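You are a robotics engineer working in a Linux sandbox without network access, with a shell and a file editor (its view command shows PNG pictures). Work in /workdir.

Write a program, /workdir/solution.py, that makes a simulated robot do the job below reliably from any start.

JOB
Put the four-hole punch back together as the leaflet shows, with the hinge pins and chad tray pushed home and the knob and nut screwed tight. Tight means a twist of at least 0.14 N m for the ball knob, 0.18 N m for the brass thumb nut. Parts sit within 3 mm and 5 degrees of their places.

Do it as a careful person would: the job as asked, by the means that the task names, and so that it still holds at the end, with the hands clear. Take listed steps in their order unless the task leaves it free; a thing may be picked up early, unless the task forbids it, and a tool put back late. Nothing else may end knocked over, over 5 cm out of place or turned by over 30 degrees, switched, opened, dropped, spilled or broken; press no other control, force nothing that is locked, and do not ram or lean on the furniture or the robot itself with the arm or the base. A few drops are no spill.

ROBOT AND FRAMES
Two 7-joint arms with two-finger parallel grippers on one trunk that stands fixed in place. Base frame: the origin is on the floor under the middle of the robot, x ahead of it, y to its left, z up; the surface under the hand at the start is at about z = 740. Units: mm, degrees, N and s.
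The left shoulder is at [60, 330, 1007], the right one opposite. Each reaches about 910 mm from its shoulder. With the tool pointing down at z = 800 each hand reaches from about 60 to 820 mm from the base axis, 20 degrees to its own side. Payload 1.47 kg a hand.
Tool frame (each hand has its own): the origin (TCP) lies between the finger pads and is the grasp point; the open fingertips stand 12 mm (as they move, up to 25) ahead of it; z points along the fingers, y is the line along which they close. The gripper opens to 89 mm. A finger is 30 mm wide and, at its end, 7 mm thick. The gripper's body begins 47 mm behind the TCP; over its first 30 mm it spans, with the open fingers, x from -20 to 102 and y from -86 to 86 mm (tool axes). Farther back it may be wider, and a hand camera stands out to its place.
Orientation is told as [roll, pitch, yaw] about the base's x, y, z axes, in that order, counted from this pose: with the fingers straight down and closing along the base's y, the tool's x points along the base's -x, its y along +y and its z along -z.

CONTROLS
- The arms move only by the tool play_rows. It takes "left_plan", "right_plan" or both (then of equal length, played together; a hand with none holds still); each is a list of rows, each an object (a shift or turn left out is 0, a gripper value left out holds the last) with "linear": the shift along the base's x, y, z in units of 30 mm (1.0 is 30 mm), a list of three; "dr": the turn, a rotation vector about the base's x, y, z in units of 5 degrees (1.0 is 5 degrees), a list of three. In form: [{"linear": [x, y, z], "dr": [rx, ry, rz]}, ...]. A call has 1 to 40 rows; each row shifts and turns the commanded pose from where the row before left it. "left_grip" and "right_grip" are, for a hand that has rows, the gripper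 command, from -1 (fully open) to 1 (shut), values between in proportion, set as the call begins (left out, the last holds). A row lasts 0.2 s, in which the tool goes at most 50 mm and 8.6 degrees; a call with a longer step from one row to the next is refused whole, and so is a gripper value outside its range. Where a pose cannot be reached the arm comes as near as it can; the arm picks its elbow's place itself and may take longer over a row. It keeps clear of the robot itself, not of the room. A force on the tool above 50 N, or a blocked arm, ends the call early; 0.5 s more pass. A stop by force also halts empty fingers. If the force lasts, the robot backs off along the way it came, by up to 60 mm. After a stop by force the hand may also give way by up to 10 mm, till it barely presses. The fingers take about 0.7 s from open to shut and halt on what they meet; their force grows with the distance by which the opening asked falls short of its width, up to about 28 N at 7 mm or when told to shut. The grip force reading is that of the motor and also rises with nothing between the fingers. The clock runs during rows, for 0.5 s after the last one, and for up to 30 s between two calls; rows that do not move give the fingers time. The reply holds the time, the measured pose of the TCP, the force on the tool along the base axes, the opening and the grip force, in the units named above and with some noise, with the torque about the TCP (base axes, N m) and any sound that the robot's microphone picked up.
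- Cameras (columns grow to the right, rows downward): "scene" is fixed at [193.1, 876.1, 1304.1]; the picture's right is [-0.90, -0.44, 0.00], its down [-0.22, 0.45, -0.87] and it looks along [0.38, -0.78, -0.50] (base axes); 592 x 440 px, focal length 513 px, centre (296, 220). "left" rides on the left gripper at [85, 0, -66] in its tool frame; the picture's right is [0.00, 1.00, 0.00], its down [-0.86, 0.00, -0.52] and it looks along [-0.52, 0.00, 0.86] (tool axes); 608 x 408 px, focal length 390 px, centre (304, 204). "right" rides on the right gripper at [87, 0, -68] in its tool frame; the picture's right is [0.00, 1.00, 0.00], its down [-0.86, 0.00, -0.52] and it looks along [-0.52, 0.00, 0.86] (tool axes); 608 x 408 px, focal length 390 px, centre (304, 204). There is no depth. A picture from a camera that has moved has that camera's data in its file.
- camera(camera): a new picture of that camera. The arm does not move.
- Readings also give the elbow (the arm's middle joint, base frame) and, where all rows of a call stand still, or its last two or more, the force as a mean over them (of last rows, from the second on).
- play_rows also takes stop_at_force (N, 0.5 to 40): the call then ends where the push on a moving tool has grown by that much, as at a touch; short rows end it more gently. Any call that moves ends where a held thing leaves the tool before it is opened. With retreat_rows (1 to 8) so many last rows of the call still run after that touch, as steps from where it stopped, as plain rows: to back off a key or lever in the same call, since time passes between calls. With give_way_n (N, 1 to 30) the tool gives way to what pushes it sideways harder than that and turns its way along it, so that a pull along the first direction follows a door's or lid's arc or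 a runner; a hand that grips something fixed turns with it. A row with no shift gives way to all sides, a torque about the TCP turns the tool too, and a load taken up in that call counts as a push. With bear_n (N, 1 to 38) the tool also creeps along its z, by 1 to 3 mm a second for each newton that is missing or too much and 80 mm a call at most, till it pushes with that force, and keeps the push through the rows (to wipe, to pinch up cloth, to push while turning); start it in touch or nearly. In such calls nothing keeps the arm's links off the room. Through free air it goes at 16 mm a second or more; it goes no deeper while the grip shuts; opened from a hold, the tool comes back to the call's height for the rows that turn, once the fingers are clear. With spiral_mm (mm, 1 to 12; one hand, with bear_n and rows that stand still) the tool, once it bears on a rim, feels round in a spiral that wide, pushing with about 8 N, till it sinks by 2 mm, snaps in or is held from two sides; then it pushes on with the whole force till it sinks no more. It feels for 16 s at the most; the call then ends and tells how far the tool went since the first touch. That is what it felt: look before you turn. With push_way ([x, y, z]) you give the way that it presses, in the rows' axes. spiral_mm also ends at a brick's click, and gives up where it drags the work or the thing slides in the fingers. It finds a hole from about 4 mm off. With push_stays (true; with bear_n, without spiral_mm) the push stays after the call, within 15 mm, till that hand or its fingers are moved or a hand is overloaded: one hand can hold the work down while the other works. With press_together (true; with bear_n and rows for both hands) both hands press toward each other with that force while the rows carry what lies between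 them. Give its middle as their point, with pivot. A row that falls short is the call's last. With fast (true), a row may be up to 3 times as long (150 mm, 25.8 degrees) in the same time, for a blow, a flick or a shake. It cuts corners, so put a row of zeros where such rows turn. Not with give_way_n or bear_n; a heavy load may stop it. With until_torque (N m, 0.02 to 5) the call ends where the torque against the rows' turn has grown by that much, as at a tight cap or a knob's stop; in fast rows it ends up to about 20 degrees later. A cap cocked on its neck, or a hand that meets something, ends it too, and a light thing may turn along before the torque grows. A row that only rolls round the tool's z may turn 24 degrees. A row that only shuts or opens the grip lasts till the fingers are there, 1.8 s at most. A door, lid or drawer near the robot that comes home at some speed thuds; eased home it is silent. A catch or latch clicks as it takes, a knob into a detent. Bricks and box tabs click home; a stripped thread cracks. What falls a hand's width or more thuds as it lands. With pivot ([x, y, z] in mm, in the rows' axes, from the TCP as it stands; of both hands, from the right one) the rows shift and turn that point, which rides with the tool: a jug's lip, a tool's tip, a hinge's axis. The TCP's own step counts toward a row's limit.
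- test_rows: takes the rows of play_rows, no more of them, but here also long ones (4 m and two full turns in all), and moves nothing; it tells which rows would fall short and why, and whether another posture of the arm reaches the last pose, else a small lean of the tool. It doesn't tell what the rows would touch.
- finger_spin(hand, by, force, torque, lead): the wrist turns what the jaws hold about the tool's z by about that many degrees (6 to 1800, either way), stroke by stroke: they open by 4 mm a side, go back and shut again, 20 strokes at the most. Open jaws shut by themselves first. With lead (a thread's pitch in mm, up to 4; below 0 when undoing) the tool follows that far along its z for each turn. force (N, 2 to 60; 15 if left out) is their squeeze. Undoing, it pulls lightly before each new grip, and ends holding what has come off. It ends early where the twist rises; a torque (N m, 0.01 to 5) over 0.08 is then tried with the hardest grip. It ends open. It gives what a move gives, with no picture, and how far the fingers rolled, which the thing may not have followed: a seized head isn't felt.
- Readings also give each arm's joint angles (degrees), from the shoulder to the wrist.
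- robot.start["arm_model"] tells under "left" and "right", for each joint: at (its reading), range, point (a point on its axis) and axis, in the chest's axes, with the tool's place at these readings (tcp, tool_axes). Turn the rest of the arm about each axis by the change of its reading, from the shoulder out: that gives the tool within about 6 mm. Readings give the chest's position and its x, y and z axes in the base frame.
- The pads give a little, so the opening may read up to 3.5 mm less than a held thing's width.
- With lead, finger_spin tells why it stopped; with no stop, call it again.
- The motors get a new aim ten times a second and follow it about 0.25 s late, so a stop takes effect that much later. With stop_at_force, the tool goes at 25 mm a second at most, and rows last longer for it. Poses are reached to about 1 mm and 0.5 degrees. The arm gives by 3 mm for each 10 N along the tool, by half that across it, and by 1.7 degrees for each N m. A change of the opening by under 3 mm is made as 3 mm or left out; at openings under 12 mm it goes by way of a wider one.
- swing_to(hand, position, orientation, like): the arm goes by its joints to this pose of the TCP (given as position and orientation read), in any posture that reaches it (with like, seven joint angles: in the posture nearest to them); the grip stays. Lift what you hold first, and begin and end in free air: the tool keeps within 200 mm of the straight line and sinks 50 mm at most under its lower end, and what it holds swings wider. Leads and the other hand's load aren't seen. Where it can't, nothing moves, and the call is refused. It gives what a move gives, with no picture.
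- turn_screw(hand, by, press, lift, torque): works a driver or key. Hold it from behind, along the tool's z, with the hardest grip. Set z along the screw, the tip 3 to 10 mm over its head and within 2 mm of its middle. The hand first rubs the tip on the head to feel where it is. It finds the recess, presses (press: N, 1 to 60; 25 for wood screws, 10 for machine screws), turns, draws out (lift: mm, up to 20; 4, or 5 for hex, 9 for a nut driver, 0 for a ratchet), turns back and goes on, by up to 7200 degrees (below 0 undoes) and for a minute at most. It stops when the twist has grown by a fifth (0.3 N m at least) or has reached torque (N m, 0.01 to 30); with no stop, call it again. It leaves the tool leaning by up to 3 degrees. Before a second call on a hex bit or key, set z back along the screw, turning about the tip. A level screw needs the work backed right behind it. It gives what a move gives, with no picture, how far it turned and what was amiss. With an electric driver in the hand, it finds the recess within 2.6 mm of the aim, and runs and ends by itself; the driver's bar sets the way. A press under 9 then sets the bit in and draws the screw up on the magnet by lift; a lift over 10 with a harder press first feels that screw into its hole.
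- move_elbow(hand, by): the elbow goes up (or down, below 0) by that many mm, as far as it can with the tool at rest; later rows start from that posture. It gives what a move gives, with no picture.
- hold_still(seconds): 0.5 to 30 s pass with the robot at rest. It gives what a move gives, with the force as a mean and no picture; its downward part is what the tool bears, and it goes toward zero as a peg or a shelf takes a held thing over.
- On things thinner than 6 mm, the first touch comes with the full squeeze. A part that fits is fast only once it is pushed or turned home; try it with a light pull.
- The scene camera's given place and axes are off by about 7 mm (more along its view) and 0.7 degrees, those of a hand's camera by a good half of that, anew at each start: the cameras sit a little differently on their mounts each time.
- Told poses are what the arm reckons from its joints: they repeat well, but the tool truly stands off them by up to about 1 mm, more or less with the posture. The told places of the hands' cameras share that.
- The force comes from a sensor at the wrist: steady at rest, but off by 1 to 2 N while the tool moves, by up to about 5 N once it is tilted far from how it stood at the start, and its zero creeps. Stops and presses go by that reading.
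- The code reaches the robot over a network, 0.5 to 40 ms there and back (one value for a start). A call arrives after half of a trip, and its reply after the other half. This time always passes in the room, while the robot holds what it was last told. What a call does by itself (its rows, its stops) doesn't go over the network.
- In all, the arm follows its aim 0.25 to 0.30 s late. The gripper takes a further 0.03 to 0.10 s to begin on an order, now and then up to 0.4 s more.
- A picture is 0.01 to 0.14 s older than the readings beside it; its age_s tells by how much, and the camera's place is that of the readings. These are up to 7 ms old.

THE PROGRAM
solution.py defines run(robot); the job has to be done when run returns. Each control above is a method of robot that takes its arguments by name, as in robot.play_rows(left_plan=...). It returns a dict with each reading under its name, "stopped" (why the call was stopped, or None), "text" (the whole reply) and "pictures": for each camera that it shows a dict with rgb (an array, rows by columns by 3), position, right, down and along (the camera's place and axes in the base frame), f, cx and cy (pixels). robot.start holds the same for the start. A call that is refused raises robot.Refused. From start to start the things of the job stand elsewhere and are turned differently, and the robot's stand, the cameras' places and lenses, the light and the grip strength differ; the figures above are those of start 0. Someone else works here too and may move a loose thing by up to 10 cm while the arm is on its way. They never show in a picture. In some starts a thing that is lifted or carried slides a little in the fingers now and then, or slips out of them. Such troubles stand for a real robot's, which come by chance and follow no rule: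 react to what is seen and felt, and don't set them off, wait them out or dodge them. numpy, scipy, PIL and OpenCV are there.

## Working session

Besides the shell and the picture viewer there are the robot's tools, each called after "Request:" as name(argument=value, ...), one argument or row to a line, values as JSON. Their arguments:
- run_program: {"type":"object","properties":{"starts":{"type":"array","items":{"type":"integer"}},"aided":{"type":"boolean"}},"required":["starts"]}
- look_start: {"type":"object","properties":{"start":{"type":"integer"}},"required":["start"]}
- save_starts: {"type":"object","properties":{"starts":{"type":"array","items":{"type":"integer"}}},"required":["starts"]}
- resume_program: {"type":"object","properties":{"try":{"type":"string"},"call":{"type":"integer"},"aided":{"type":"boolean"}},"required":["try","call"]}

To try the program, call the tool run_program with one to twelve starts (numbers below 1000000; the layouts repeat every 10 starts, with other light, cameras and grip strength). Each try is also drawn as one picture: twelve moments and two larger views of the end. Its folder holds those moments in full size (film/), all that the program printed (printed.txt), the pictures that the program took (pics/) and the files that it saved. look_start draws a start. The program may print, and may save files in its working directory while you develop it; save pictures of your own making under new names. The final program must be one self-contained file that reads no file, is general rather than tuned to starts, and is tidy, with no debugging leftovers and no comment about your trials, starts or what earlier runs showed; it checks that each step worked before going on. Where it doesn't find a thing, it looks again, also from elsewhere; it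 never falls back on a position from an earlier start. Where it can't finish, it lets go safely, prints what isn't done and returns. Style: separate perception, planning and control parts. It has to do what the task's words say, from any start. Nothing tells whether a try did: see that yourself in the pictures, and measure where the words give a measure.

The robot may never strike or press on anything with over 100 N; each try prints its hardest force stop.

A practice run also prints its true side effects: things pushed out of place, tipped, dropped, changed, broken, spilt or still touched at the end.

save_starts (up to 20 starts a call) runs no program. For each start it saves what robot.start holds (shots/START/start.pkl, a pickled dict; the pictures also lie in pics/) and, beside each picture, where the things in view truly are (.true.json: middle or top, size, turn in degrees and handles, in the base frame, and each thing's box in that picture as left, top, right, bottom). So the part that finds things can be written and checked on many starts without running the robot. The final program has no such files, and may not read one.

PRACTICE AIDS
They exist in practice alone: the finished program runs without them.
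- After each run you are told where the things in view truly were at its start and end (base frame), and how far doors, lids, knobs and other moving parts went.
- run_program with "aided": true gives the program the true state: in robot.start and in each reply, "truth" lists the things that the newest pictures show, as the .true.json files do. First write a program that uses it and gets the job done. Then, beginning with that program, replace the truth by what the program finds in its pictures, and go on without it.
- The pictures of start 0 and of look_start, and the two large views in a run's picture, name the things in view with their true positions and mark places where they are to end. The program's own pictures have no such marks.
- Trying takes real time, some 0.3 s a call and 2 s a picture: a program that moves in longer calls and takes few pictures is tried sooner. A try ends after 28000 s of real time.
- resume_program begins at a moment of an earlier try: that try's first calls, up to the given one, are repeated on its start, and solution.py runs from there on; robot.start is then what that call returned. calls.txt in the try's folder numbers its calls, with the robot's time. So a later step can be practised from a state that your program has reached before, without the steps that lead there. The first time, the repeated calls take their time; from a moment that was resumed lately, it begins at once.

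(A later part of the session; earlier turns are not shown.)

```bash
cd /workdir/dev; cat src/30* src/35*
```

```text
# ======================================================================================
# Planning: reach
# ======================================================================================

TOOL_DOWN = np.diag([-1.0, 1.0, -1.0, 1.0])

# stretch: from shoulder to wrist; room: how much nearer the wrist may come to the body;
# bend: of the wrist; twist: of the last joint, 0 and 360 at its ends; elbow: its height.
Posture = namedtuple("Posture", "stretch room bend twist elbow")


def tool_pose(position, yaw, pitch=0.0):
    return frame(*position, pitch=pitch, yaw=yaw) @ TOOL_DOWN


def tool_angles(pose):
    return Rotation.from_matrix((pose @ TOOL_DOWN)[:3, :3]).as_euler("xyz", degrees=True)


class Reach:
    """What an arm can do with its elbow up."""

    UPPER_ARM, FOREARM, WRIST_BACK, WRIST_OFFSET = 297.7, 351.2, 247.0, 76.0

    def __init__(self, shoulder):
        self.shoulder = shoulder
        self.side = np.sign(shoulder[1])

    def posture(self, pose):
        axis = pose[:3, 2]
        hub = pose[:3, 3] - self.WRIST_BACK * axis - self.shoulder
        forearm = unit(hub * [1, 1, 0])
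        for _ in range(3):
            outward = unit(forearm - (forearm @ axis) * axis)
            wrist = hub - self.WRIST_OFFSET * outward
            stretch = np.linalg.norm(wrist)
            cosine = ((stretch ** 2 + self.FOREARM ** 2 - self.UPPER_ARM ** 2)
                      / (2 * stretch * self.FOREARM))
            rise = np.arcsin(wrist[2] / stretch) - np.arccos(np.clip(cosine, -1, 1))
            forearm = unit(wrist * [1, 1, 0]) * np.cos(rise - 0.22) + UP * np.sin(rise - 0.22)
        bend = np.degrees(np.arctan2(forearm @ outward, forearm @ axis))
        twist = -self.side * bearing([-outward @ pose[:3, 0], outward @ pose[:3, 1]])
        x, y, z = wrist + self.shoulder
        to_other_shoulder = np.linalg.norm(hub + self.shoulder * [0, 2, 0])
        room = min(np.hypot(x, max(abs(y) - 160, 0)), stretch, to_other_shoulder - 80) - 175
        return Posture(stretch, room, bend, (twist + 18) % 360 - 18,
                       z - self.FOREARM * np.sin(rise))

    def passable(self, pose):
        posture = self.posture(pose)
        return posture.stretch < 650 and posture.room > -10

    def strain(self, pose):
        """How awkward the pose is: 0 if it is easy, infinite if it is out of reach."""
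        stretch, room, bend, twist, _ = self.posture(pose)
        if stretch > 642 or room < 0 or bend < 12 or (stretch > 600 and not 6 < twist < 354):
            return np.inf
        return (max(stretch - 610, 0) / 20 + max(50 - room, 0) / 20 + max(30 - bend, 0) / 8
                + max(10 - twist, 0) / 10 + max(twist - 320, 0) / 10)

    def wound_angles(self, pose, twist):
        """The tool's angles, with whole turns added to the yaw to suit the twist."""
        angles = tool_angles(pose)
        expected = bearing(pose[:3, 3] - self.shoulder) + self.side * twist
        angles[2] = expected + wrap(angles[2] - expected)
        return angles

    def path(self, start, last_joint, poses, stride):
        """Poses in short steps from the start through the given ones."""
        position, angles = start[:3, 3], self.wound_angles(start, last_joint + 170)
        for pose in poses:
            shift = pose[:3, 3] - position
            turn = self.wound_angles(pose, self.posture(pose).twist) - angles
            if abs(wrap(turn[2])) < 12 and np.linalg.norm(shift[:2]) < 40:
                turn[2] = wrap(turn[2])
            count = int(max(np.linalg.norm(shift) / stride, np.linalg.norm(turn) / 8) + 0.9999)
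            for share in np.arange(1, count + 1) / count:
                yield frame(*position + share * shift, *angles + share * turn) @ TOOL_DOWN
            position, angles = position + shift, angles + turn


# ======================================================================================
# Planning: grasps, viewpoints and routes
# ======================================================================================

Grasp = namedtuple("Grasp", "cost held width")
Transfer = namedtuple("Transfer", "cost arm grasp pick opening put")
Wrench = namedtuple("Wrench", "arm tool stroke")
Goal = namedtuple("Goal", "pose back sight coaxial", defaults=(None, False))

RELEASE_PLAY = 7.0
HOVER = 8.0
LIFT = 55.0  # clears every loose part, also one that has been moved unseen
DOORSTEP = 52.0  # from the bed to where the tray can be set down clear of the knob
TRAY_LEFT_OUT = 36.0  # the knob is in the hand's way from there on, unless it only pushes


@lru_cache(maxsize=None)
def grasps(kind):
    """The ways to hold a part, the plainest first. `held` is its pose in the tool's frame."""
    result = []
    for rank, (grip, width, depth) in enumerate(kind.grips):
        for flip, lean, aside, share in itertools.product(
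                (0,) if kind.round else (0, 180), range(-180, 180, 10),
                (0, -6, 6, -11, 11, -13.5, 13.5), (1, 0.55)):
            held = (frame(aside, 0, fingertip(width) - share * depth)
                    @ inverse(grip @ tool_pose((0, 0, 0), flip, lean)))
            cost = rank + min(abs(lean), 60) / 20 + (aside / 9) ** 2 + 3 * (1 - share)
            result.append(Grasp(cost, held, width))
    return sorted(result, key=first)


def gap_between(shape, pose, other_shape, other_pose, limit):
    """The distance between two shapes, or the limit if that is less."""
    relative = inverse(other_pose) @ pose
    apart = np.linalg.norm(carry(relative, shape.centre) - other_shape.centre)
    if apart < shape.radius + other_shape.radius + limit:
        limit = other_shape.gap(carry(relative, shape.points), limit)
        limit = shape.gap(carry(inverse(relative), other_shape.points), limit)
    return limit


class Planner:
    """Chooses poses that are in reach and clear of the scene."""

    def __init__(self, scene, arms):
        self.scene, self.arms = scene, arms

    def clearance(self, arm, tool, opening, limit, skip=None):
        """How far the hand and its load stay from everything else, up to the limit."""
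        own = [(fingers(round(opening)), tool), (HAND, tool)]
        if arm.load and arm.load is not skip:
            own.append((arm.load.shape, tool @ arm.held))
        obstacles = [(thing.shape, thing.pose) for thing in self.scene.things if thing is not skip]
        obstacles += [(HAND, other.pose) for other in self.arms if other is not arm]
        for body, obstacle in itertools.product(own, obstacles):
            limit = gap_between(*body, *obstacle, limit)
            if limit <= 0:
                break
        return limit

    def headroom(self, tool, opening, arm=None):
        """The height over the table of the fingers, of the hand less a margin, and of any load."""
        bodies = [(fingers(round(opening)), tool), (HAND, shifted(tool, -8 * UP))]
        if arm and arm.load:
            bodies.append((arm.load.shape, tool @ arm.held))
        return min(carry(pose, shape.corners)[:, 2].min() for shape, pose in bodies) - self.scene.table

    def stances(self, arm, kind, grasp, goal):
        """The (cost, tool pose) options, within reach, for holding a part at the goal."""
        options = []
        for twin in kind.twins:
            tool = goal.pose @ twin @ inverse(grasp.held)
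            if abs(tool[2, 1]) < 0.03 and tool[2, 2] < -0.42 and self.headroom(tool, grasp.width) > 1:
                cost = max(arm.reach.strain(tool), arm.reach.strain(shifted(tool, goal.back)))
                cost += (angle_between(tool[:3, 2], -UP) / 30) ** 2
                if goal.sight is not None:
                    cost += (wrap(bearing(-tool[:3, 0]) - bearing(goal.sight)) / 70) ** 2
                options.append((cost + arm.reach.posture(tool).twist / 200, tool))
        return sorted((option for option in options if option[0] < np.inf), key=first)

    def clearest(self, arm, options, goal, openings, thing, budget):
        """The cheapest option, once nearness to other things is counted in, or None."""
        best = None
        for (cost, tool), (rank, opening) in itertools.product(options, enumerate(openings)):
            cost += 0.5 * rank
            gap = 9.0
            for shift in (0, goal.back / 2, goal.back, goal.back + 30 * UP):
                if gap > 1.2 and cost + (9 - gap) ** 2 / 16 < budget:
                    gap = self.clearance(arm, shifted(tool, shift), opening, gap, thing)
            if gap > 1.2 and cost + (9 - gap) ** 2 / 16 < budget:
                budget = cost + (9 - gap) ** 2 / 16
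                best = budget, tool, opening
        return best

    def transfer(self, thing, goal, source=None, budget=30.0):
        """The best way for one hand to take the thing to the goal, or None."""
        best = None
        origin = Goal(thing.pose if source is None else source, LIFT * UP)
        for grasp, arm in itertools.product(grasps(thing.kind), self.arms):
            if goal.coaxial and (grasp.held[2, 2] > -0.999 or abs(grasp.held[0, 3]) > 0.1):
                continue
            left = budget - grasp.cost - 0.3 * arm.parked
            picks = left > 0 and self.stances(arm, thing.kind, grasp, origin)
            puts = picks and self.stances(arm, thing.kind, grasp, goal)
            if not puts or gap_between(thing.shape, grasp.held,
                                       fingers(round(grasp.width + 6)), np.eye(4), 2) < 1.2:
                continue
            put = self.clearest(arm, puts, goal, [grasp.width + RELEASE_PLAY], thing,
                                left - picks[0][0])
            pick = put and self.clearest(arm, picks, origin, [grasp.width + 16, grasp.width + 8],
                                         thing, left - put[0])
            if pick:
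                budget += put[0] + pick[0] - left - 0.1
                best = Transfer(budget, arm, grasp, pick[1], pick[2], put[1])
        return best

    def goal_of(self, seat):
        bed = self.scene.bed.pose
        way = bed[:3, :3] @ seat.way
        out = TRAY_LEFT_OUT * (seat.kind is TRAY)
        return Goal(shifted(self.scene.pose_of(seat), -out * way), (out - seat.depth - HOVER) * way,
                    bed[:3, 0] if way[2] < -0.5 else way, seat.kind in (KNOB, NUT))

    def doorstep(self, seat):
        """The goal on the table from which the tray is led into its slot."""
        return Goal(self.scene.pose_of(seat) @ frame(-seat.depth - DOORSTEP, 0, -SLOT_FLOOR),
                    LIFT * UP)

    def free_spots(self, thing, count=6):
        """Points on the table with room round them, well apart; those for both hands first."""
        others = [other for other in self.scene.things if other is not thing]
        spots, chosen = [], []
        for point in grid(330, 20) + [400, 0, self.scene.table]:
            if self.scene.in_the_open(point[None], 70):
                column = [point + 8 * UP, point + 70 * UP]
                room = min(other.shape.gap(carry(inverse(other.pose), column), thing.shape.radius + 35)
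                           for other in others)
                spots.append((np.hypot(point[0] - 420, point[1]) / 5 - room, point))
        for _, point in sorted(spots, key=first):
            if all(np.linalg.norm(point - other) > 70 for other in chosen):
                chosen.append(point)
        return chosen[:count]

    def stopover(self, thing, goal, budget):
        """The transfer to a rest on the table from which the goal is easier, and that rest."""
        def tilt(pose):
            return min(angle_between((pose @ twin)[:3, 2], UP) for twin in thing.kind.twins)

        best = None, None
        steady = thing.kind.rests[thing.kind is PIN:]
        rests = [rest for rest in steady if tilt(rest.pose) < tilt(thing.pose) + 30] or steady
        for point in self.free_spots(thing):
            for rest in rests:
                for yaw in range(0, 1 if rest.round else 360, 45):
                    halt = Goal(frame(*point, yaw=yaw) @ rest.pose, LIFT * UP)
                    there = (self.room_for(thing, halt.pose)
                             and self.transfer(thing, halt, budget=min(budget, 30)))
                    if there:
                        onward = self.transfer(thing, goal, halt.pose, min(budget - there.cost, 30))
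                        righted = tilt(rest.pose) < tilt(thing.pose) - 45
                        cost = there.cost + (onward.cost if onward else 40 if righted else np.inf)
                        if cost < budget:
                            budget, best = cost, (there, rest)
            if budget < 20 and best[0]:
                break
        return best

    def room_for(self, thing, pose):
        return all(gap_between(thing.shape, pose, other.shape, other.pose, 10) >= 10
                   for other in self.scene.things if other is not thing)

    def put_aside(self, arm):
        """A pose on the table for the load, in which it rests the way that it did before."""
        resting = shifted(arm.source, [*-arm.source[:2, 3], -self.scene.table])
        options = []
        for point, yaw in itertools.product(self.free_spots(arm.load), range(0, 360, 30)):
            pose = frame(*point, yaw=yaw) @ resting
            tool = pose @ inverse(arm.held)
            gap = self.clearance(arm, tool, arm.opening + RELEASE_PLAY, 12)
            options.append((arm.reach.strain(tool) + arm.reach.posture(tool).twist / 200 - gap, pose))
        return min(options, key=first)[1]

    def wrench(self, axis, opening, thing):
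        """The arm, and its pose at the start of the longest stroke round an upright axis."""
        tools = [tool_pose(axis, -yaw) for yaw in range(0, 360, 5)]
        options = []
        for arm in self.arms:
            free = [15 < arm.reach.posture(tool).twist < 320 and arm.reach.strain(tool) < np.inf
                    and self.clearance(arm, tool, opening, 3, thing) >= 3 for tool in tools]
            for i, tool in enumerate(tools):
                stroke = 5 * (len(list(itertools.takewhile(bool, (free * 2)[i:i + 36]))) - 1)
                merit = (stroke * (0.7 if arm.parked else 1)
                         - abs(arm.reach.posture(tool).twist - 170) / 100)
                options.append((merit, Wrench(arm, tool, stroke)))
        best = max(options, key=first)[1]
        return best if best.stroke >= 15 else None

    def prod(self, point, way, skip):
        """The arm and the tool pose that push a point level, with the corner of shut fingers."""
        options = []
        for arm, tilt, sense in itertools.product(self.arms, (30, 34, 38), (1, -1)):
            tool = tool_pose((0, 0, 0), bearing(sense * way), -sense * tilt)
            tool[:3, 3] = point - carry(tool, (-16 * sense, 0, fingertip(0)))
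            gap = self.clearance(arm, tool, 0, 9, skip)
            cost = arm.reach.strain(shifted(tool, -50 * way)) + (9 - gap) ** 2 / 16
            if gap > 1 and self.headroom(tool, 0) > 1 and cost < np.inf:
                options.append((cost + np.linalg.norm(turn_between(arm.aim, tool)) / 90, arm, tool))
        return min(options, key=first)[1:] if options else (None, None)

    def overlook(self, arm, tool, point):
        """A pose near the given one, turned alike, whose camera looks steeply down at the point."""
        for share, rise in itertools.product((1, 0.6, 0), (0, 20, 40, 65)):
            eye = shifted(tool, rise * UP) @ arm.camera.mount
            ray = eye[:3, :3] @ [0, -0.3, 1]
            spot = eye[:3, 3] + ray * (point[2] - eye[2, 3]) / ray[2]
            pose = shifted(tool, rise * UP + share * (point - spot))
            if arm.reach.strain(pose) < np.inf and all(
                    self.clearance(arm, shifted(pose, z * UP), arm.opening, 8) >= 8
                    for z in (0, 25, 50, 75)):
                return pose
        return tool

    def vantage(self, point, span, pitch=15.0, yaw=None, arms=None):
        """The arm and the tool pose from which a camera best sees the point from so far away."""
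        options = []
        for arm, turn, tilt in itertools.product(arms or self.arms, range(-180, 180, 15),
                                                 range(-30, 31, 5)):
            tool = tool_pose((0, 0, 0), turn, tilt)
            tool[:3, 3] = point - carry(tool @ arm.camera.mount, (0, 0, span))
            cost = arm.reach.strain(tool) + abs(tilt - pitch) / 10 + 0.7 * arm.parked
            cost += arm.reach.posture(tool).twist / 90 if yaw is None else abs(wrap(turn - yaw)) / 30
            options.append((cost, arm, tool))
        for cost, arm, tool in sorted(options, key=first):
            if cost < np.inf and self.clearance(arm, tool, 89, 25) >= 25:
                return arm, tool
        return None, None

    def route(self, arm, goal):
        """Poses that lead the hand up, across and down to the goal, or None."""
        start = arm.aim
        inward = (arm.reach.shoulder + [330, 0, 0] - (start[:3, 3] + goal[:3, 3]) / 2) * [1, 0, 0]
        lowest = max(min(start[2, 3], goal[2, 3]), *(
            pose[2, 3] + LIFT - 3 - self.headroom(pose, arm.opening, arm) for pose in (start, goal)))
        ways = sorted(itertools.product((0, 0.5, 1), (0, 12, 30, 55, 85, 120, 160, 200, 250)),
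                      key=lambda way: 80 * way[0] + way[1])
        for margin, detour, rise in itertools.chain(*(
                [(margin, *way) for way in ways] for margin in (14, 5, 1))):
            height = lowest + rise
            above = [shifted(pose, max(height - pose[2, 3], 0) * UP) for pose in (start, goal)]
            poses = [above[0], *(shifted(pose, detour * inward) for pose in above if detour),
                     above[1]]
            steps = above + list(arm.reach.path(above[0], arm.last_joint, poses[1:], 15))
            if (all(map(arm.reach.passable, steps))
                    and all(self.clearance(arm, step, arm.opening, margin) >= margin
                            for step in steps)):
                return poses + [goal]
        return None
```

```bash
cd /workdir/dev; cat src/40*
```

```text
# ======================================================================================
# Control: the arms
# ======================================================================================

class Trouble(Exception):
    """A step did not work as meant."""


class Lost(Exception):
    """The job cannot be finished."""


class Link:
    """The robot's controls, with its newest readings."""

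    def __init__(self, robot):
        self.robot = robot
        self.readings = robot.start

    def call(self, control, **arguments):
        try:
            reply = getattr(self.robot, control)(**arguments)
        except self.robot.Refused as refusal:
            raise Trouble(f"{control} was refused: {refusal}") from refusal
        if "left_position" in reply:
            self.readings = reply
        return reply


class Arm:
    """One arm with its gripper and camera. `aim` is the pose that it is told to hold."""

    def __init__(self, link, name):
        self.link, self.name = link, name
        start = link.robot.start
        shoulder = np.add(start["arm_model"][name]["point"][0], start["chest position"])
        self.reach = Reach(shoulder)
        self.camera = Camera(start["pictures"][name], self.pose)
        self.aim, self.readings_of_aim = self.pose, 1
        self.load = self.held = self.source = None
        self.way_out = self.last_view = None
        self.first_joints = list(self.reading("joint angles"))
        self.berth = tool_pose((330, 480 * self.reach.side, 1050), 60 * self.reach.side)
        self.parked = False

    def reading(self, what):
        return self.link.readings[f"{self.name}_{what}"]

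    @property
    def pose(self):
        return frame(*self.reading("position"), *self.reading("orientation")) @ TOOL_DOWN

    @property
    def force(self):
        return np.array(self.reading("force"), float)

    @property
    def opening(self):
        return float(self.reading("width"))

    @property
    def last_joint(self):
        return self.reading("joint angles")[6]

    @property
    def sag(self):
        """How far the elbow is below its highest place."""
        return float(self.reach.posture(self.pose).elbow - self.reading("elbow")[2])

    @property
    def tangled(self):
        return self.sag > 80 or abs(self.last_joint + 170 - self.reach.posture(self.pose).twist) > 70

    def look(self):
        reply = self.link.call("camera", camera=self.name)
        self.last_view = View(reply["pictures"][self.name], self.camera, self.opening)
        return self.last_view

    def rows(self, poses, stride):
        """The rows that lead through the poses, turning the way that the wrist can."""
        rows, last = [], self.aim
        for pose in self.reach.path(self.aim, self.last_joint, poses, stride):
            rows.append({"linear": ((pose[:3, 3] - last[:3, 3]) / 30).tolist(),
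                         "dr": (turn_between(last, pose) / 5).tolist()})
            last = pose
        return rows

    def play(self, rows, **options):
        return self.link.call("play_rows", **{f"{self.name}_plan": rows}, **options)

    def grip(self, opening):
        return {f"{self.name}_grip": float(np.clip(1 - opening / 44.6, -1, 1))}

    def open_to(self, opening):
        self.play([{}], **self.grip(opening))

    def holds(self):
        return self.load is not None and self.opening > 4

    def give_up(self, why):
        self.aim, self.readings_of_aim = self.pose, 0
        raise Trouble(f"the {self.name} arm {why}")

    def move(self, *poses, stride=40.0, rest=1):
        """Goes through free air by way of the poses, and rests for so many rows."""
        rows = self.rows(poses, stride) + [{}] * rest
        for start in range(0, len(rows), 40):
            stopped = self.play(rows[start:start + 40])["stopped"]
            if stopped:
                self.give_up(stopped)
        self.note_aim(poses[-1])

    def raise_elbow(self):
        """Brings the elbow back up if an awkward pose has left it low."""
        if self.sag > 50:
            with contextlib.suppress(Trouble):
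                self.link.call("move_elbow", hand=self.name, by=self.sag - 10)

    def untangle(self):
        """Rises as far as it can, and swings by its joints to its berth and first posture."""
        with contextlib.suppress(Trouble):
            self.move(shifted(self.aim, (self.berth[2, 3] - self.aim[2, 3]) * UP), stride=25)
        self.link.call("swing_to", hand=self.name, position=self.berth[:3, 3].tolist(),
                       orientation=tool_angles(self.berth).tolist(), like=self.first_joints)
        self.aim, self.readings_of_aim, self.parked = self.pose, 0, True

    def lift(self):
        self.move(shifted(self.aim, 25 * UP), stride=12, rest=0)

    def note_aim(self, meant):
        """Updates the aim from where the unloaded tool has come to rest."""
        shift, turn = self.pose[:3, 3] - meant[:3, 3], turn_between(meant, self.pose)
        if np.linalg.norm(shift) > 1.8 or np.linalg.norm(turn) > 1.0:
            self.readings_of_aim = 0
        self.readings_of_aim += 1
        share = max(1 / self.readings_of_aim, 0.25)
        self.aim = shifted(meant, share * shift)
        self.aim[:3, :3] = Rotation.from_rotvec(share * turn, True).as_matrix() @ meant[:3, :3]
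        if np.linalg.norm(shift) > 8 or np.linalg.norm(turn) > 5:
            self.give_up("fell short of its aim")

    def feel(self, goal, force, stride):
        """Goes toward the goal till something pushes back with that force; tells if it did."""
        rows, way = self.rows([goal], stride), unit(goal[:3, 3] - self.aim[:3, 3])
        for start in range(0, len(rows), 40):
            stopped = self.play(rows[start:start + 40], stop_at_force=force)["stopped"]
            if stopped and "as much as was asked" not in stopped:
                self.give_up(stopped)
            if stopped:
                self.aim = shifted(goal, way * ((self.pose[:3, 3] - goal[:3, 3]) @ way))
                return True
        self.note_aim(goal)
        return False

    def roll(self, angle, opening, step=22.0, **options):
        """Sets the opening and rolls the hand; tells how far, and if the torque stopped it."""
        angle = np.clip(angle, -38 * step, 38 * step)
        count = int(abs(angle) / step) + 1
        row = {"dr": (self.aim[:3, 2] * angle / count / 5).tolist()}
        stopped = self.play([{}] + [row] * count, **self.grip(opening), **options)["stopped"]
        if stopped and "torque grew" not in stopped:
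            self.give_up(stopped)
        if stopped:
            angle = bearing((inverse(self.aim) @ self.pose)[:3, 0])
        self.aim = self.aim @ frame(yaw=angle)
        return angle, bool(stopped)
```

```bash
cd /workdir/dev; cat src/50*
```

```text
# ======================================================================================
# Control: getting about and looking round
# ======================================================================================

class Surveyor:
    """Moves the hands through free air, one at a time, and keeps the scene up to date."""

    def __init__(self, robot):
        self.link = Link(robot)
        self.arms = [Arm(self.link, name) for name in ("right", "left")]
        self.scene = self.planner = None

    def go(self, arm, pose, rest=2):
        for other in self.arms:
            if other is not arm:
                self.park(other)
        self.travel(arm, pose, rest)

    def travel(self, arm, pose, rest):
        poses = self.planner.route(arm, pose) if self.planner else [pose]
        if poses is None:
            raise Trouble(f"the {arm.name} hand has no clear way")
        arm.parked = False
        arm.raise_elbow()
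        arm.move(*poses, rest=rest)

    def park(self, arm):
        if not arm.parked:
            self.travel(arm, arm.berth, 0)
            arm.parked = True

    def look_at(self, point, span, **wishes):
        """A list with a view of the point, or an empty one if no camera can get there."""
        arm, tool = self.planner.vantage(point, span, **wishes)
        if arm is None:
            return []
        self.go(arm, tool)
        if arm.opening < 80:
            arm.open_to(89)
        return [arm.look()]

    def begin_scene(self, bed):
        self.scene = Scene(Thing(BED, bed, BED.rests[0]))
        self.planner = Planner(self.scene, self.arms)

    def explore(self):
        """Finds the bed, corrects the cameras by it, and finds all else on the table."""
        views = []
        for x, y in ((420, 110), (380, 260), (480, 40)):
            for arm in reversed(self.arms):
                self.go(arm, tool_pose((x, y * arm.reach.side, 1040), 0, 15))
                views.append(arm.look())
                views[-1].learn_table()
            bed = spot_bed(views, USUAL_TABLE)
            if bed is None:
                continue
            self.begin_scene(bed)
            self.scene.things.append(Thing(STAND, bed @ frame(60)))
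            close = []
            for arm in self.arms:
                close += self.views_of_bed(arm)
                views += self.views_of_table(arm)
            bed = calibrate(close, BED.shape, bed)
            if edge_score(BED.shape, bed, close) > 0.42:
                self.begin_scene(bed)
                return self.scene.update(views + close[::3], bed[:3, 3], np.array([380, 660]))
        raise Lost("the bed is not to be seen")

    def views_of_bed(self, arm):
        side, bed = arm.reach.side, self.scene.bed.pose
        for y, span, yaw, pitch in ((60, 330, 0, 5), (80, 260, 50, 10), (90, 240, 0, -15)):
            yield from self.look_at(carry(bed, (0, side * y, 30)), span, pitch=pitch,
                                    yaw=side * yaw, arms=[arm])

    def views_of_table(self, arm):
        side, bed = arm.reach.side, self.scene.bed.pose
        for x, y in ((-170, 110), (0, 200), (100, 290), (90, 450), (-170, 400)):
            yield from self.look_at(carry(bed, (x, side * y, 0)), 400, arms=[arm])

    def survey(self, point):
        """Looks at the table round a point from three sides."""
        point = np.array([point[0], point[1], self.scene.table])
        arm = min(self.arms, key=lambda arm: np.linalg.norm(point - arm.reach.shoulder))
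        ahead = bearing(point - arm.reach.shoulder)
        views = []
        for turn, pitch in ((10, 20), (40, 0), (110, 5)):
            views += self.look_at(point, 340, pitch=pitch, yaw=ahead + arm.reach.side * turn,
                                  arms=[arm])
        if views:
            self.scene.update(views, point, 220)
            for kind in self.scene.missing():
                self.scene.look_for(kind, views, point, 220)

    def find(self, kind):
        """The loose parts of that kind; searches the whole table if none is known."""
        for x, y in ((-130, 0), (-130, 240), (80, 260), (80, 460), (-130, 480), (-280, 240),
                     (-280, 0), (-280, -240), (-130, -240), (80, -260), (80, -460), (-130, -480)):
            if self.scene.loose(kind):
                break
            self.survey(carry(self.scene.bed.pose, (x, y, 0)))
        if not self.scene.loose(kind):
            raise Lost(f"no loose {kind.name} is to be seen")
        return sorted(self.scene.loose(kind), key=lambda thing: (
            thing.score < 0.2, thing.spot[2, 3] < self.scene.table + 1, thing.centre[1]))


# ======================================================================================
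# Control: taking and setting down parts
# ======================================================================================

class Handler(Surveyor):
    """Picks parts up, sets them down, and gets out of trouble."""

    def fetch(self, kind, goal):
        """Takes a part in a grasp that suits the goal, if need be by way of the table."""
        for _ in range(4):
            plans = []
            for thing in self.find(kind):
                plan = self.planner.transfer(thing, goal)
                if plan and plan.cost < EASY:
                    return self.pick(thing, plan)
                plans.append((plan.cost if plan else np.inf, thing, plan))
            cost, thing, plan = min(plans, key=first)
            detour, rest = self.planner.stopover(thing, goal, cost - 4)
            if plan and not detour:
                return self.pick(thing, plan)
            if not detour:
                self.focus = thing.centre
                break
            self.pick(thing, detour)
            self.set_down(detour.arm, detour.put @ detour.grasp.held, rest)
        raise Trouble(f"no hand can bring the {kind.name} there")

    def pick(self, thing, plan):
        """Looks at the part from close by, and grips it."""
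        arm, offset = plan.arm, inverse(thing.pose) @ plan.pick
        self.focus = thing.centre
        arm.open_to(plan.opening)
        above = shifted(plan.pick, (120 if thing.kind.large else LIFT) * UP)
        self.go(arm, self.planner.overlook(arm, above, thing.centre))
        if not self.scene.confirms(thing, arm.look()):
            raise Trouble(f"the {thing.kind.name} is not where it was")
        tool = thing.pose @ offset
        self.approach(arm, shifted(tool, 30 * UP), rest=0)
        if arm.feel(tool, 5, 5):
            raise Trouble("the fingers met something")
        error = inverse(arm.pose) @ tool
        arm.open_to(0)
        if not -4 < arm.opening - plan.grasp.width < 2:
            arm.open_to(plan.opening)
            raise Trouble(f"the fingers missed the {thing.kind.name}")
        self.scene.things.remove(thing)
        arm.load, arm.source, arm.way_out = thing, tool @ plan.grasp.held, None
        arm.held = (frame(error[0, 3], 0, error[2, 3], pitch=np.degrees(error[0, 2]))
                    @ plan.grasp.held)
        return plan

    def approach(self, arm, pose, rest=2):
        """Goes to where close work begins, and notes that as the way out of it."""
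        self.go(arm, pose, rest)
        arm.way_out = pose

    def withdraw(self, arm):
        pose, arm.way_out = arm.way_out, None
        if pose is not None:
            arm.move(pose, stride=15, rest=2)

    def study_load(self, arm):
        """Finds how the load sits in the fingers; gives the view."""
        view = arm.look()
        arm.held = self.scene.fit_load(arm.load, arm.held, view)
        return view

    def set_down(self, arm, pose, rest):
        """Carries the load to that pose on the table, and leaves it there."""
        arm.lift()
        self.approach(arm, shifted(pose @ inverse(arm.held), 30 * UP))
        self.study_load(arm)
        tool = pose @ inverse(arm.held)
        arm.move(shifted(tool, 20 * UP))
        arm.feel(shifted(tool, -12 * UP), 4, 2.5)
        thing = self.let_go(arm, pose)
        thing.rest, self.focus = rest, thing.centre
        self.withdraw(arm)

    def let_go(self, arm, pose):
        arm.open_to(arm.opening + RELEASE_PLAY + 1)
        thing, arm.load = arm.load, None
        thing.pose = pose
        self.scene.things.append(thing)
        return thing

    def recover(self):
        """Backs out, empties the hands and looks at the place where things went wrong."""
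        for arm in self.arms:
            if arm.load and not arm.holds():
                arm.load, self.focus = None, arm.pose[:3, 3]
            self.withdraw(arm)
            if arm.tangled:
                arm.untangle()
            if arm.load:
                self.set_down(arm, self.planner.put_aside(arm), arm.load.rest)
        self.survey(self.focus)
        for y in (-80, 80):
            if self.scene.missing():
                self.survey(carry(self.scene.bed.pose, (-20, y, 0)))


# ======================================================================================
# Control: the steps of the leaflet
# ======================================================================================

EASY = 14.0
THREAD = 6.4  # the knob and the nut slide down their studs to this far from home

# Where to try when a part is blocked: across and along the line on which the fingers close.
ROUND_ABOUT = ([(0, 0), (1.2, 0), (-1.2, 0)], [(0, 0), (0, 1.2), (0, -1.2)], [(2.4, 0), (-2.4, 0)])
UP_AND_DOWN = [(z, 0) for z in (0, 0.5, -0.5, 1, -1, 0.25, -0.25, 1.5, -1.5, 2, -2)]
SIDE_TO_SIDE = [(0, y) for y in (0, 1.2, -1.2, 2.4, -2.4)]


class Job(Handler):
    """Fills the seats in the order of the leaflet."""

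    def __init__(self, robot):
        super().__init__(robot)
        self.done = []

    def persist(self, step, *arguments):
        """Does a step, and does it over after trouble."""
        for attempt in range(6):
            try:
                if attempt:
                    self.recover()
                return step(*arguments)
            except Trouble as trouble:
                print(f"Trouble: {trouble}.")
        raise Lost("the same step failed again and again")

    def assemble(self):
        for seat in leaflet():
            if seat.name not in self.done:
                self.persist(self.fill, seat)
                self.done.append(seat.name)

    def fill(self, seat):
        if not self.scene.fitted(seat.name):
            (self.start_tray if seat.kind is TRAY else self.install)(seat)
        if seat.kind in (KNOB, NUT):
            self.tighten(seat)
        if seat.kind is TRAY:
            self.push_tray(seat)

    def install(self, seat):
        """Brings a part to its seat and puts it in; a knob or nut, as far as its thread."""
        goal = self.planner.goal_of(seat)
        plan = self.fetch(seat.kind, goal)
        arm, way, hover = plan.arm, -unit(goal.back), shifted(plan.put, goal.back)
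        twin = inverse(goal.pose) @ plan.put @ plan.grasp.held
        proud = THREAD * goal.coaxial
        ahead = 2 * self.scene.bed.pose[:3, 0] * (seat.kind is LEVER)
        arm.lift()
        self.go(arm, self.planner.overlook(arm, hover, goal.pose[:3, 3] + goal.back / 2))
        overview = self.study_load(arm)
        for offsets in ROUND_ABOUT:
            self.approach(arm, shifted(goal.pose @ twin @ inverse(arm.held), goal.back))
            self.scene.refit(seat, [overview, self.study_load(arm)])
            pose = shifted(self.scene.pose_of(seat) @ twin, -proud * way - ahead)
            if self.insert(arm, pose @ inverse(arm.held), way, seat.depth - proud, offsets,
                           3.5 if proud else 6):
                break
            self.withdraw(arm)
        else:
            raise Trouble(f"the {seat.name} does not go in")
        thing = self.let_go(arm, self.scene.pose_of(seat))
        thing.seat, thing.rest, self.focus = seat.name, None, thing.centre
        if seat.kind is LEVER:
            middle = shifted(arm.aim, ahead)
            arm.feel(shifted(middle, 10 * ahead), 8, 1.5)
            arm.move(middle)
        arm.way_out = shifted(arm.aim, 40 * UP)
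        self.withdraw(arm)
        if not self.looks_fitted(arm, seat, proud):
            self.scene.things.remove(thing)
            raise Trouble(f"the {seat.name} is not in its seat")

    def insert(self, arm, tool, way, depth, offsets, force, beyond=12.0):
        """Leads the load along the way till the tool is at that pose; tells if it got there.

        Where it is blocked, it backs off and tries again, to the side to which it was
        pushed or else at the next offset.
        """
        sides = np.array([np.cross(way, tool[:3, 1]), tool[:3, 1]])
        offsets = list(np.array(offsets) @ sides)
        offset, short, free = offsets.pop(0), depth, None
        for _ in range(len(offsets) + 4):
            arm.move(shifted(tool, offset - (short + 3) * way))
            free = arm.force if free is None else free
            arm.feel(shifted(tool, offset + beyond * way), force, 1.4)
            short = (tool[:3, 3] - arm.pose[:3, 3]) @ way
            push = sides @ (arm.force - free) @ sides
            if short < 2.5:
                return True
            if np.linalg.norm(push) > 1 and beyond:
                offset = offset + 0.8 * unit(push)
            elif offsets:
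                offset = offsets.pop(0)
            else:
                break
        return False

    def looks_fitted(self, arm, seat, proud=0.0):
        """Whether the part is seen in its seat, from where the hand is or from elsewhere."""
        middle = self.scene.fitted(seat.name).centre
        if self.scene.shows_fitted(seat, arm.look(), proud):
            return True
        return any(self.scene.shows_fitted(seat, view, proud) for yaw in (10, 60) for view in
                   self.look_at(middle, 220, pitch=0, yaw=arm.reach.side * yaw, arms=[arm]))

    def tighten(self, seat):
        """Turns the knob or nut, stroke by stroke, till it stands the full torque twice."""
        thing = self.scene.fitted(seat.name)
        grasp = grasps(seat.kind)[0]
        wide = grasp.width + RELEASE_PLAY
        plan = self.planner.wrench((thing.pose @ inverse(grasp.held))[:3, 3] + UP, wide, thing)
        if plan is None:
            raise Trouble(f"no hand can turn the {seat.name}")
        arm, tool, stroke = plan
        arm.open_to(wide)
        self.approach(arm, shifted(tool @ frame(yaw=stroke / 2), 30 * UP), rest=0)
        if arm.feel(tool @ frame(yaw=stroke / 2), 5, 5):
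            raise Trouble("the fingers met something")
        arm.open_to(0)
        if abs(arm.opening - grasp.width) > 3:
            arm.open_to(wide)
            raise Trouble(f"the fingers missed the {seat.name}")
        centred = shifted(arm.aim, (arm.pose[:3, 3] - arm.aim[:3, 3]) * [1, 1, 0])
        arm.open_to(wide)
        arm.move(centred)
        angle, turned = stroke / 2, 0
        stages = [(0.12, 22), (0.28, 2), (0.28, 2)]
        while stages and turned < 12 * 360:
            arm.roll(-angle, wide)
            torque, step = stages[0]
            angle, stopped = arm.roll(stroke, 0, step, until_torque=torque)
            turned += angle
            if stopped:
                stages.pop(0)
        arm.roll(stroke / 2 - angle, wide)
        self.withdraw(arm)
        if stages or not self.looks_fitted(arm, seat):
            raise Trouble(f"the {seat.name} does not screw home")

    def start_tray(self, seat):
        """Lays the tray before the bed, takes it anew, and leads it in corner first."""
        doorstep = self.planner.doorstep(seat)
        plan = self.fetch(TRAY, doorstep)
        self.set_down(plan.arm, doorstep.pose, TRAY.rests[0])
        goal = self.planner.goal_of(seat)
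        arm, way = self.fetch(TRAY, goal).arm, -unit(goal.back)
        level = arm.load.pose[2, 3] + SLOT_FLOOR + 0.4
        self.scene.refit(seat, [arm.last_view])
        mouth = self.scene.pose_of(seat) @ frame(-seat.depth)
        mouth[2, 3] = level

        def tool(depth, skew):
            return (mouth @ frame(seat.depth + depth, yaw=skew) @ frame(-seat.depth)
                    @ inverse(arm.held))

        arm.move(tool(-DOORSTEP, 0))
        arm.way_out = arm.aim
        for depth, skew, reach, offsets in ((3, 3, 10, UP_AND_DOWN), (16, 3, 9, SIDE_TO_SIDE),
                                            (seat.depth - TRAY_LEFT_OUT, 0, 8, SIDE_TO_SIDE)):
            if not self.insert(arm, tool(depth, skew), way, reach, offsets, 3, beyond=0):
                raise Trouble(f"the {seat.name} does not go in")
            mouth = shifted(mouth, np.cross(way, np.cross(
                arm.aim[:3, 3] - tool(depth, skew)[:3, 3], way)))
        thing = self.let_go(arm, goal.pose)
        thing.seat, thing.rest = seat.name, None
        arm.way_out = shifted(arm.aim, -30 * way)
        self.withdraw(arm)

    def push_tray(self, seat):
        """Pushes the tray home by the end of its tab, with shut fingers."""
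        tray, way = self.scene.fitted(seat.name), self.scene.bed.pose[:3, 0]
        end = carry(self.scene.pose_of(seat), (TAB_END, 0, 14))
        arm, tool = self.planner.prod(end, way, tray)
        if arm is None:
            raise Trouble(f"no hand can push the {seat.name}")
        self.approach(arm, shifted(tool, -(TRAY_LEFT_OUT + 12) * way))
        arm.open_to(0)
        arm.feel(shifted(tool, 25 * way), 14, 2)
        short = (tool[:3, 3] - arm.pose[:3, 3]) @ way
        self.withdraw(arm)
        tray.pose = shifted(self.scene.pose_of(seat), -short * way)
        if short > 2.5 and not self.looks_fitted(arm, seat):
            raise Trouble(f"the {seat.name} does not go home")
```

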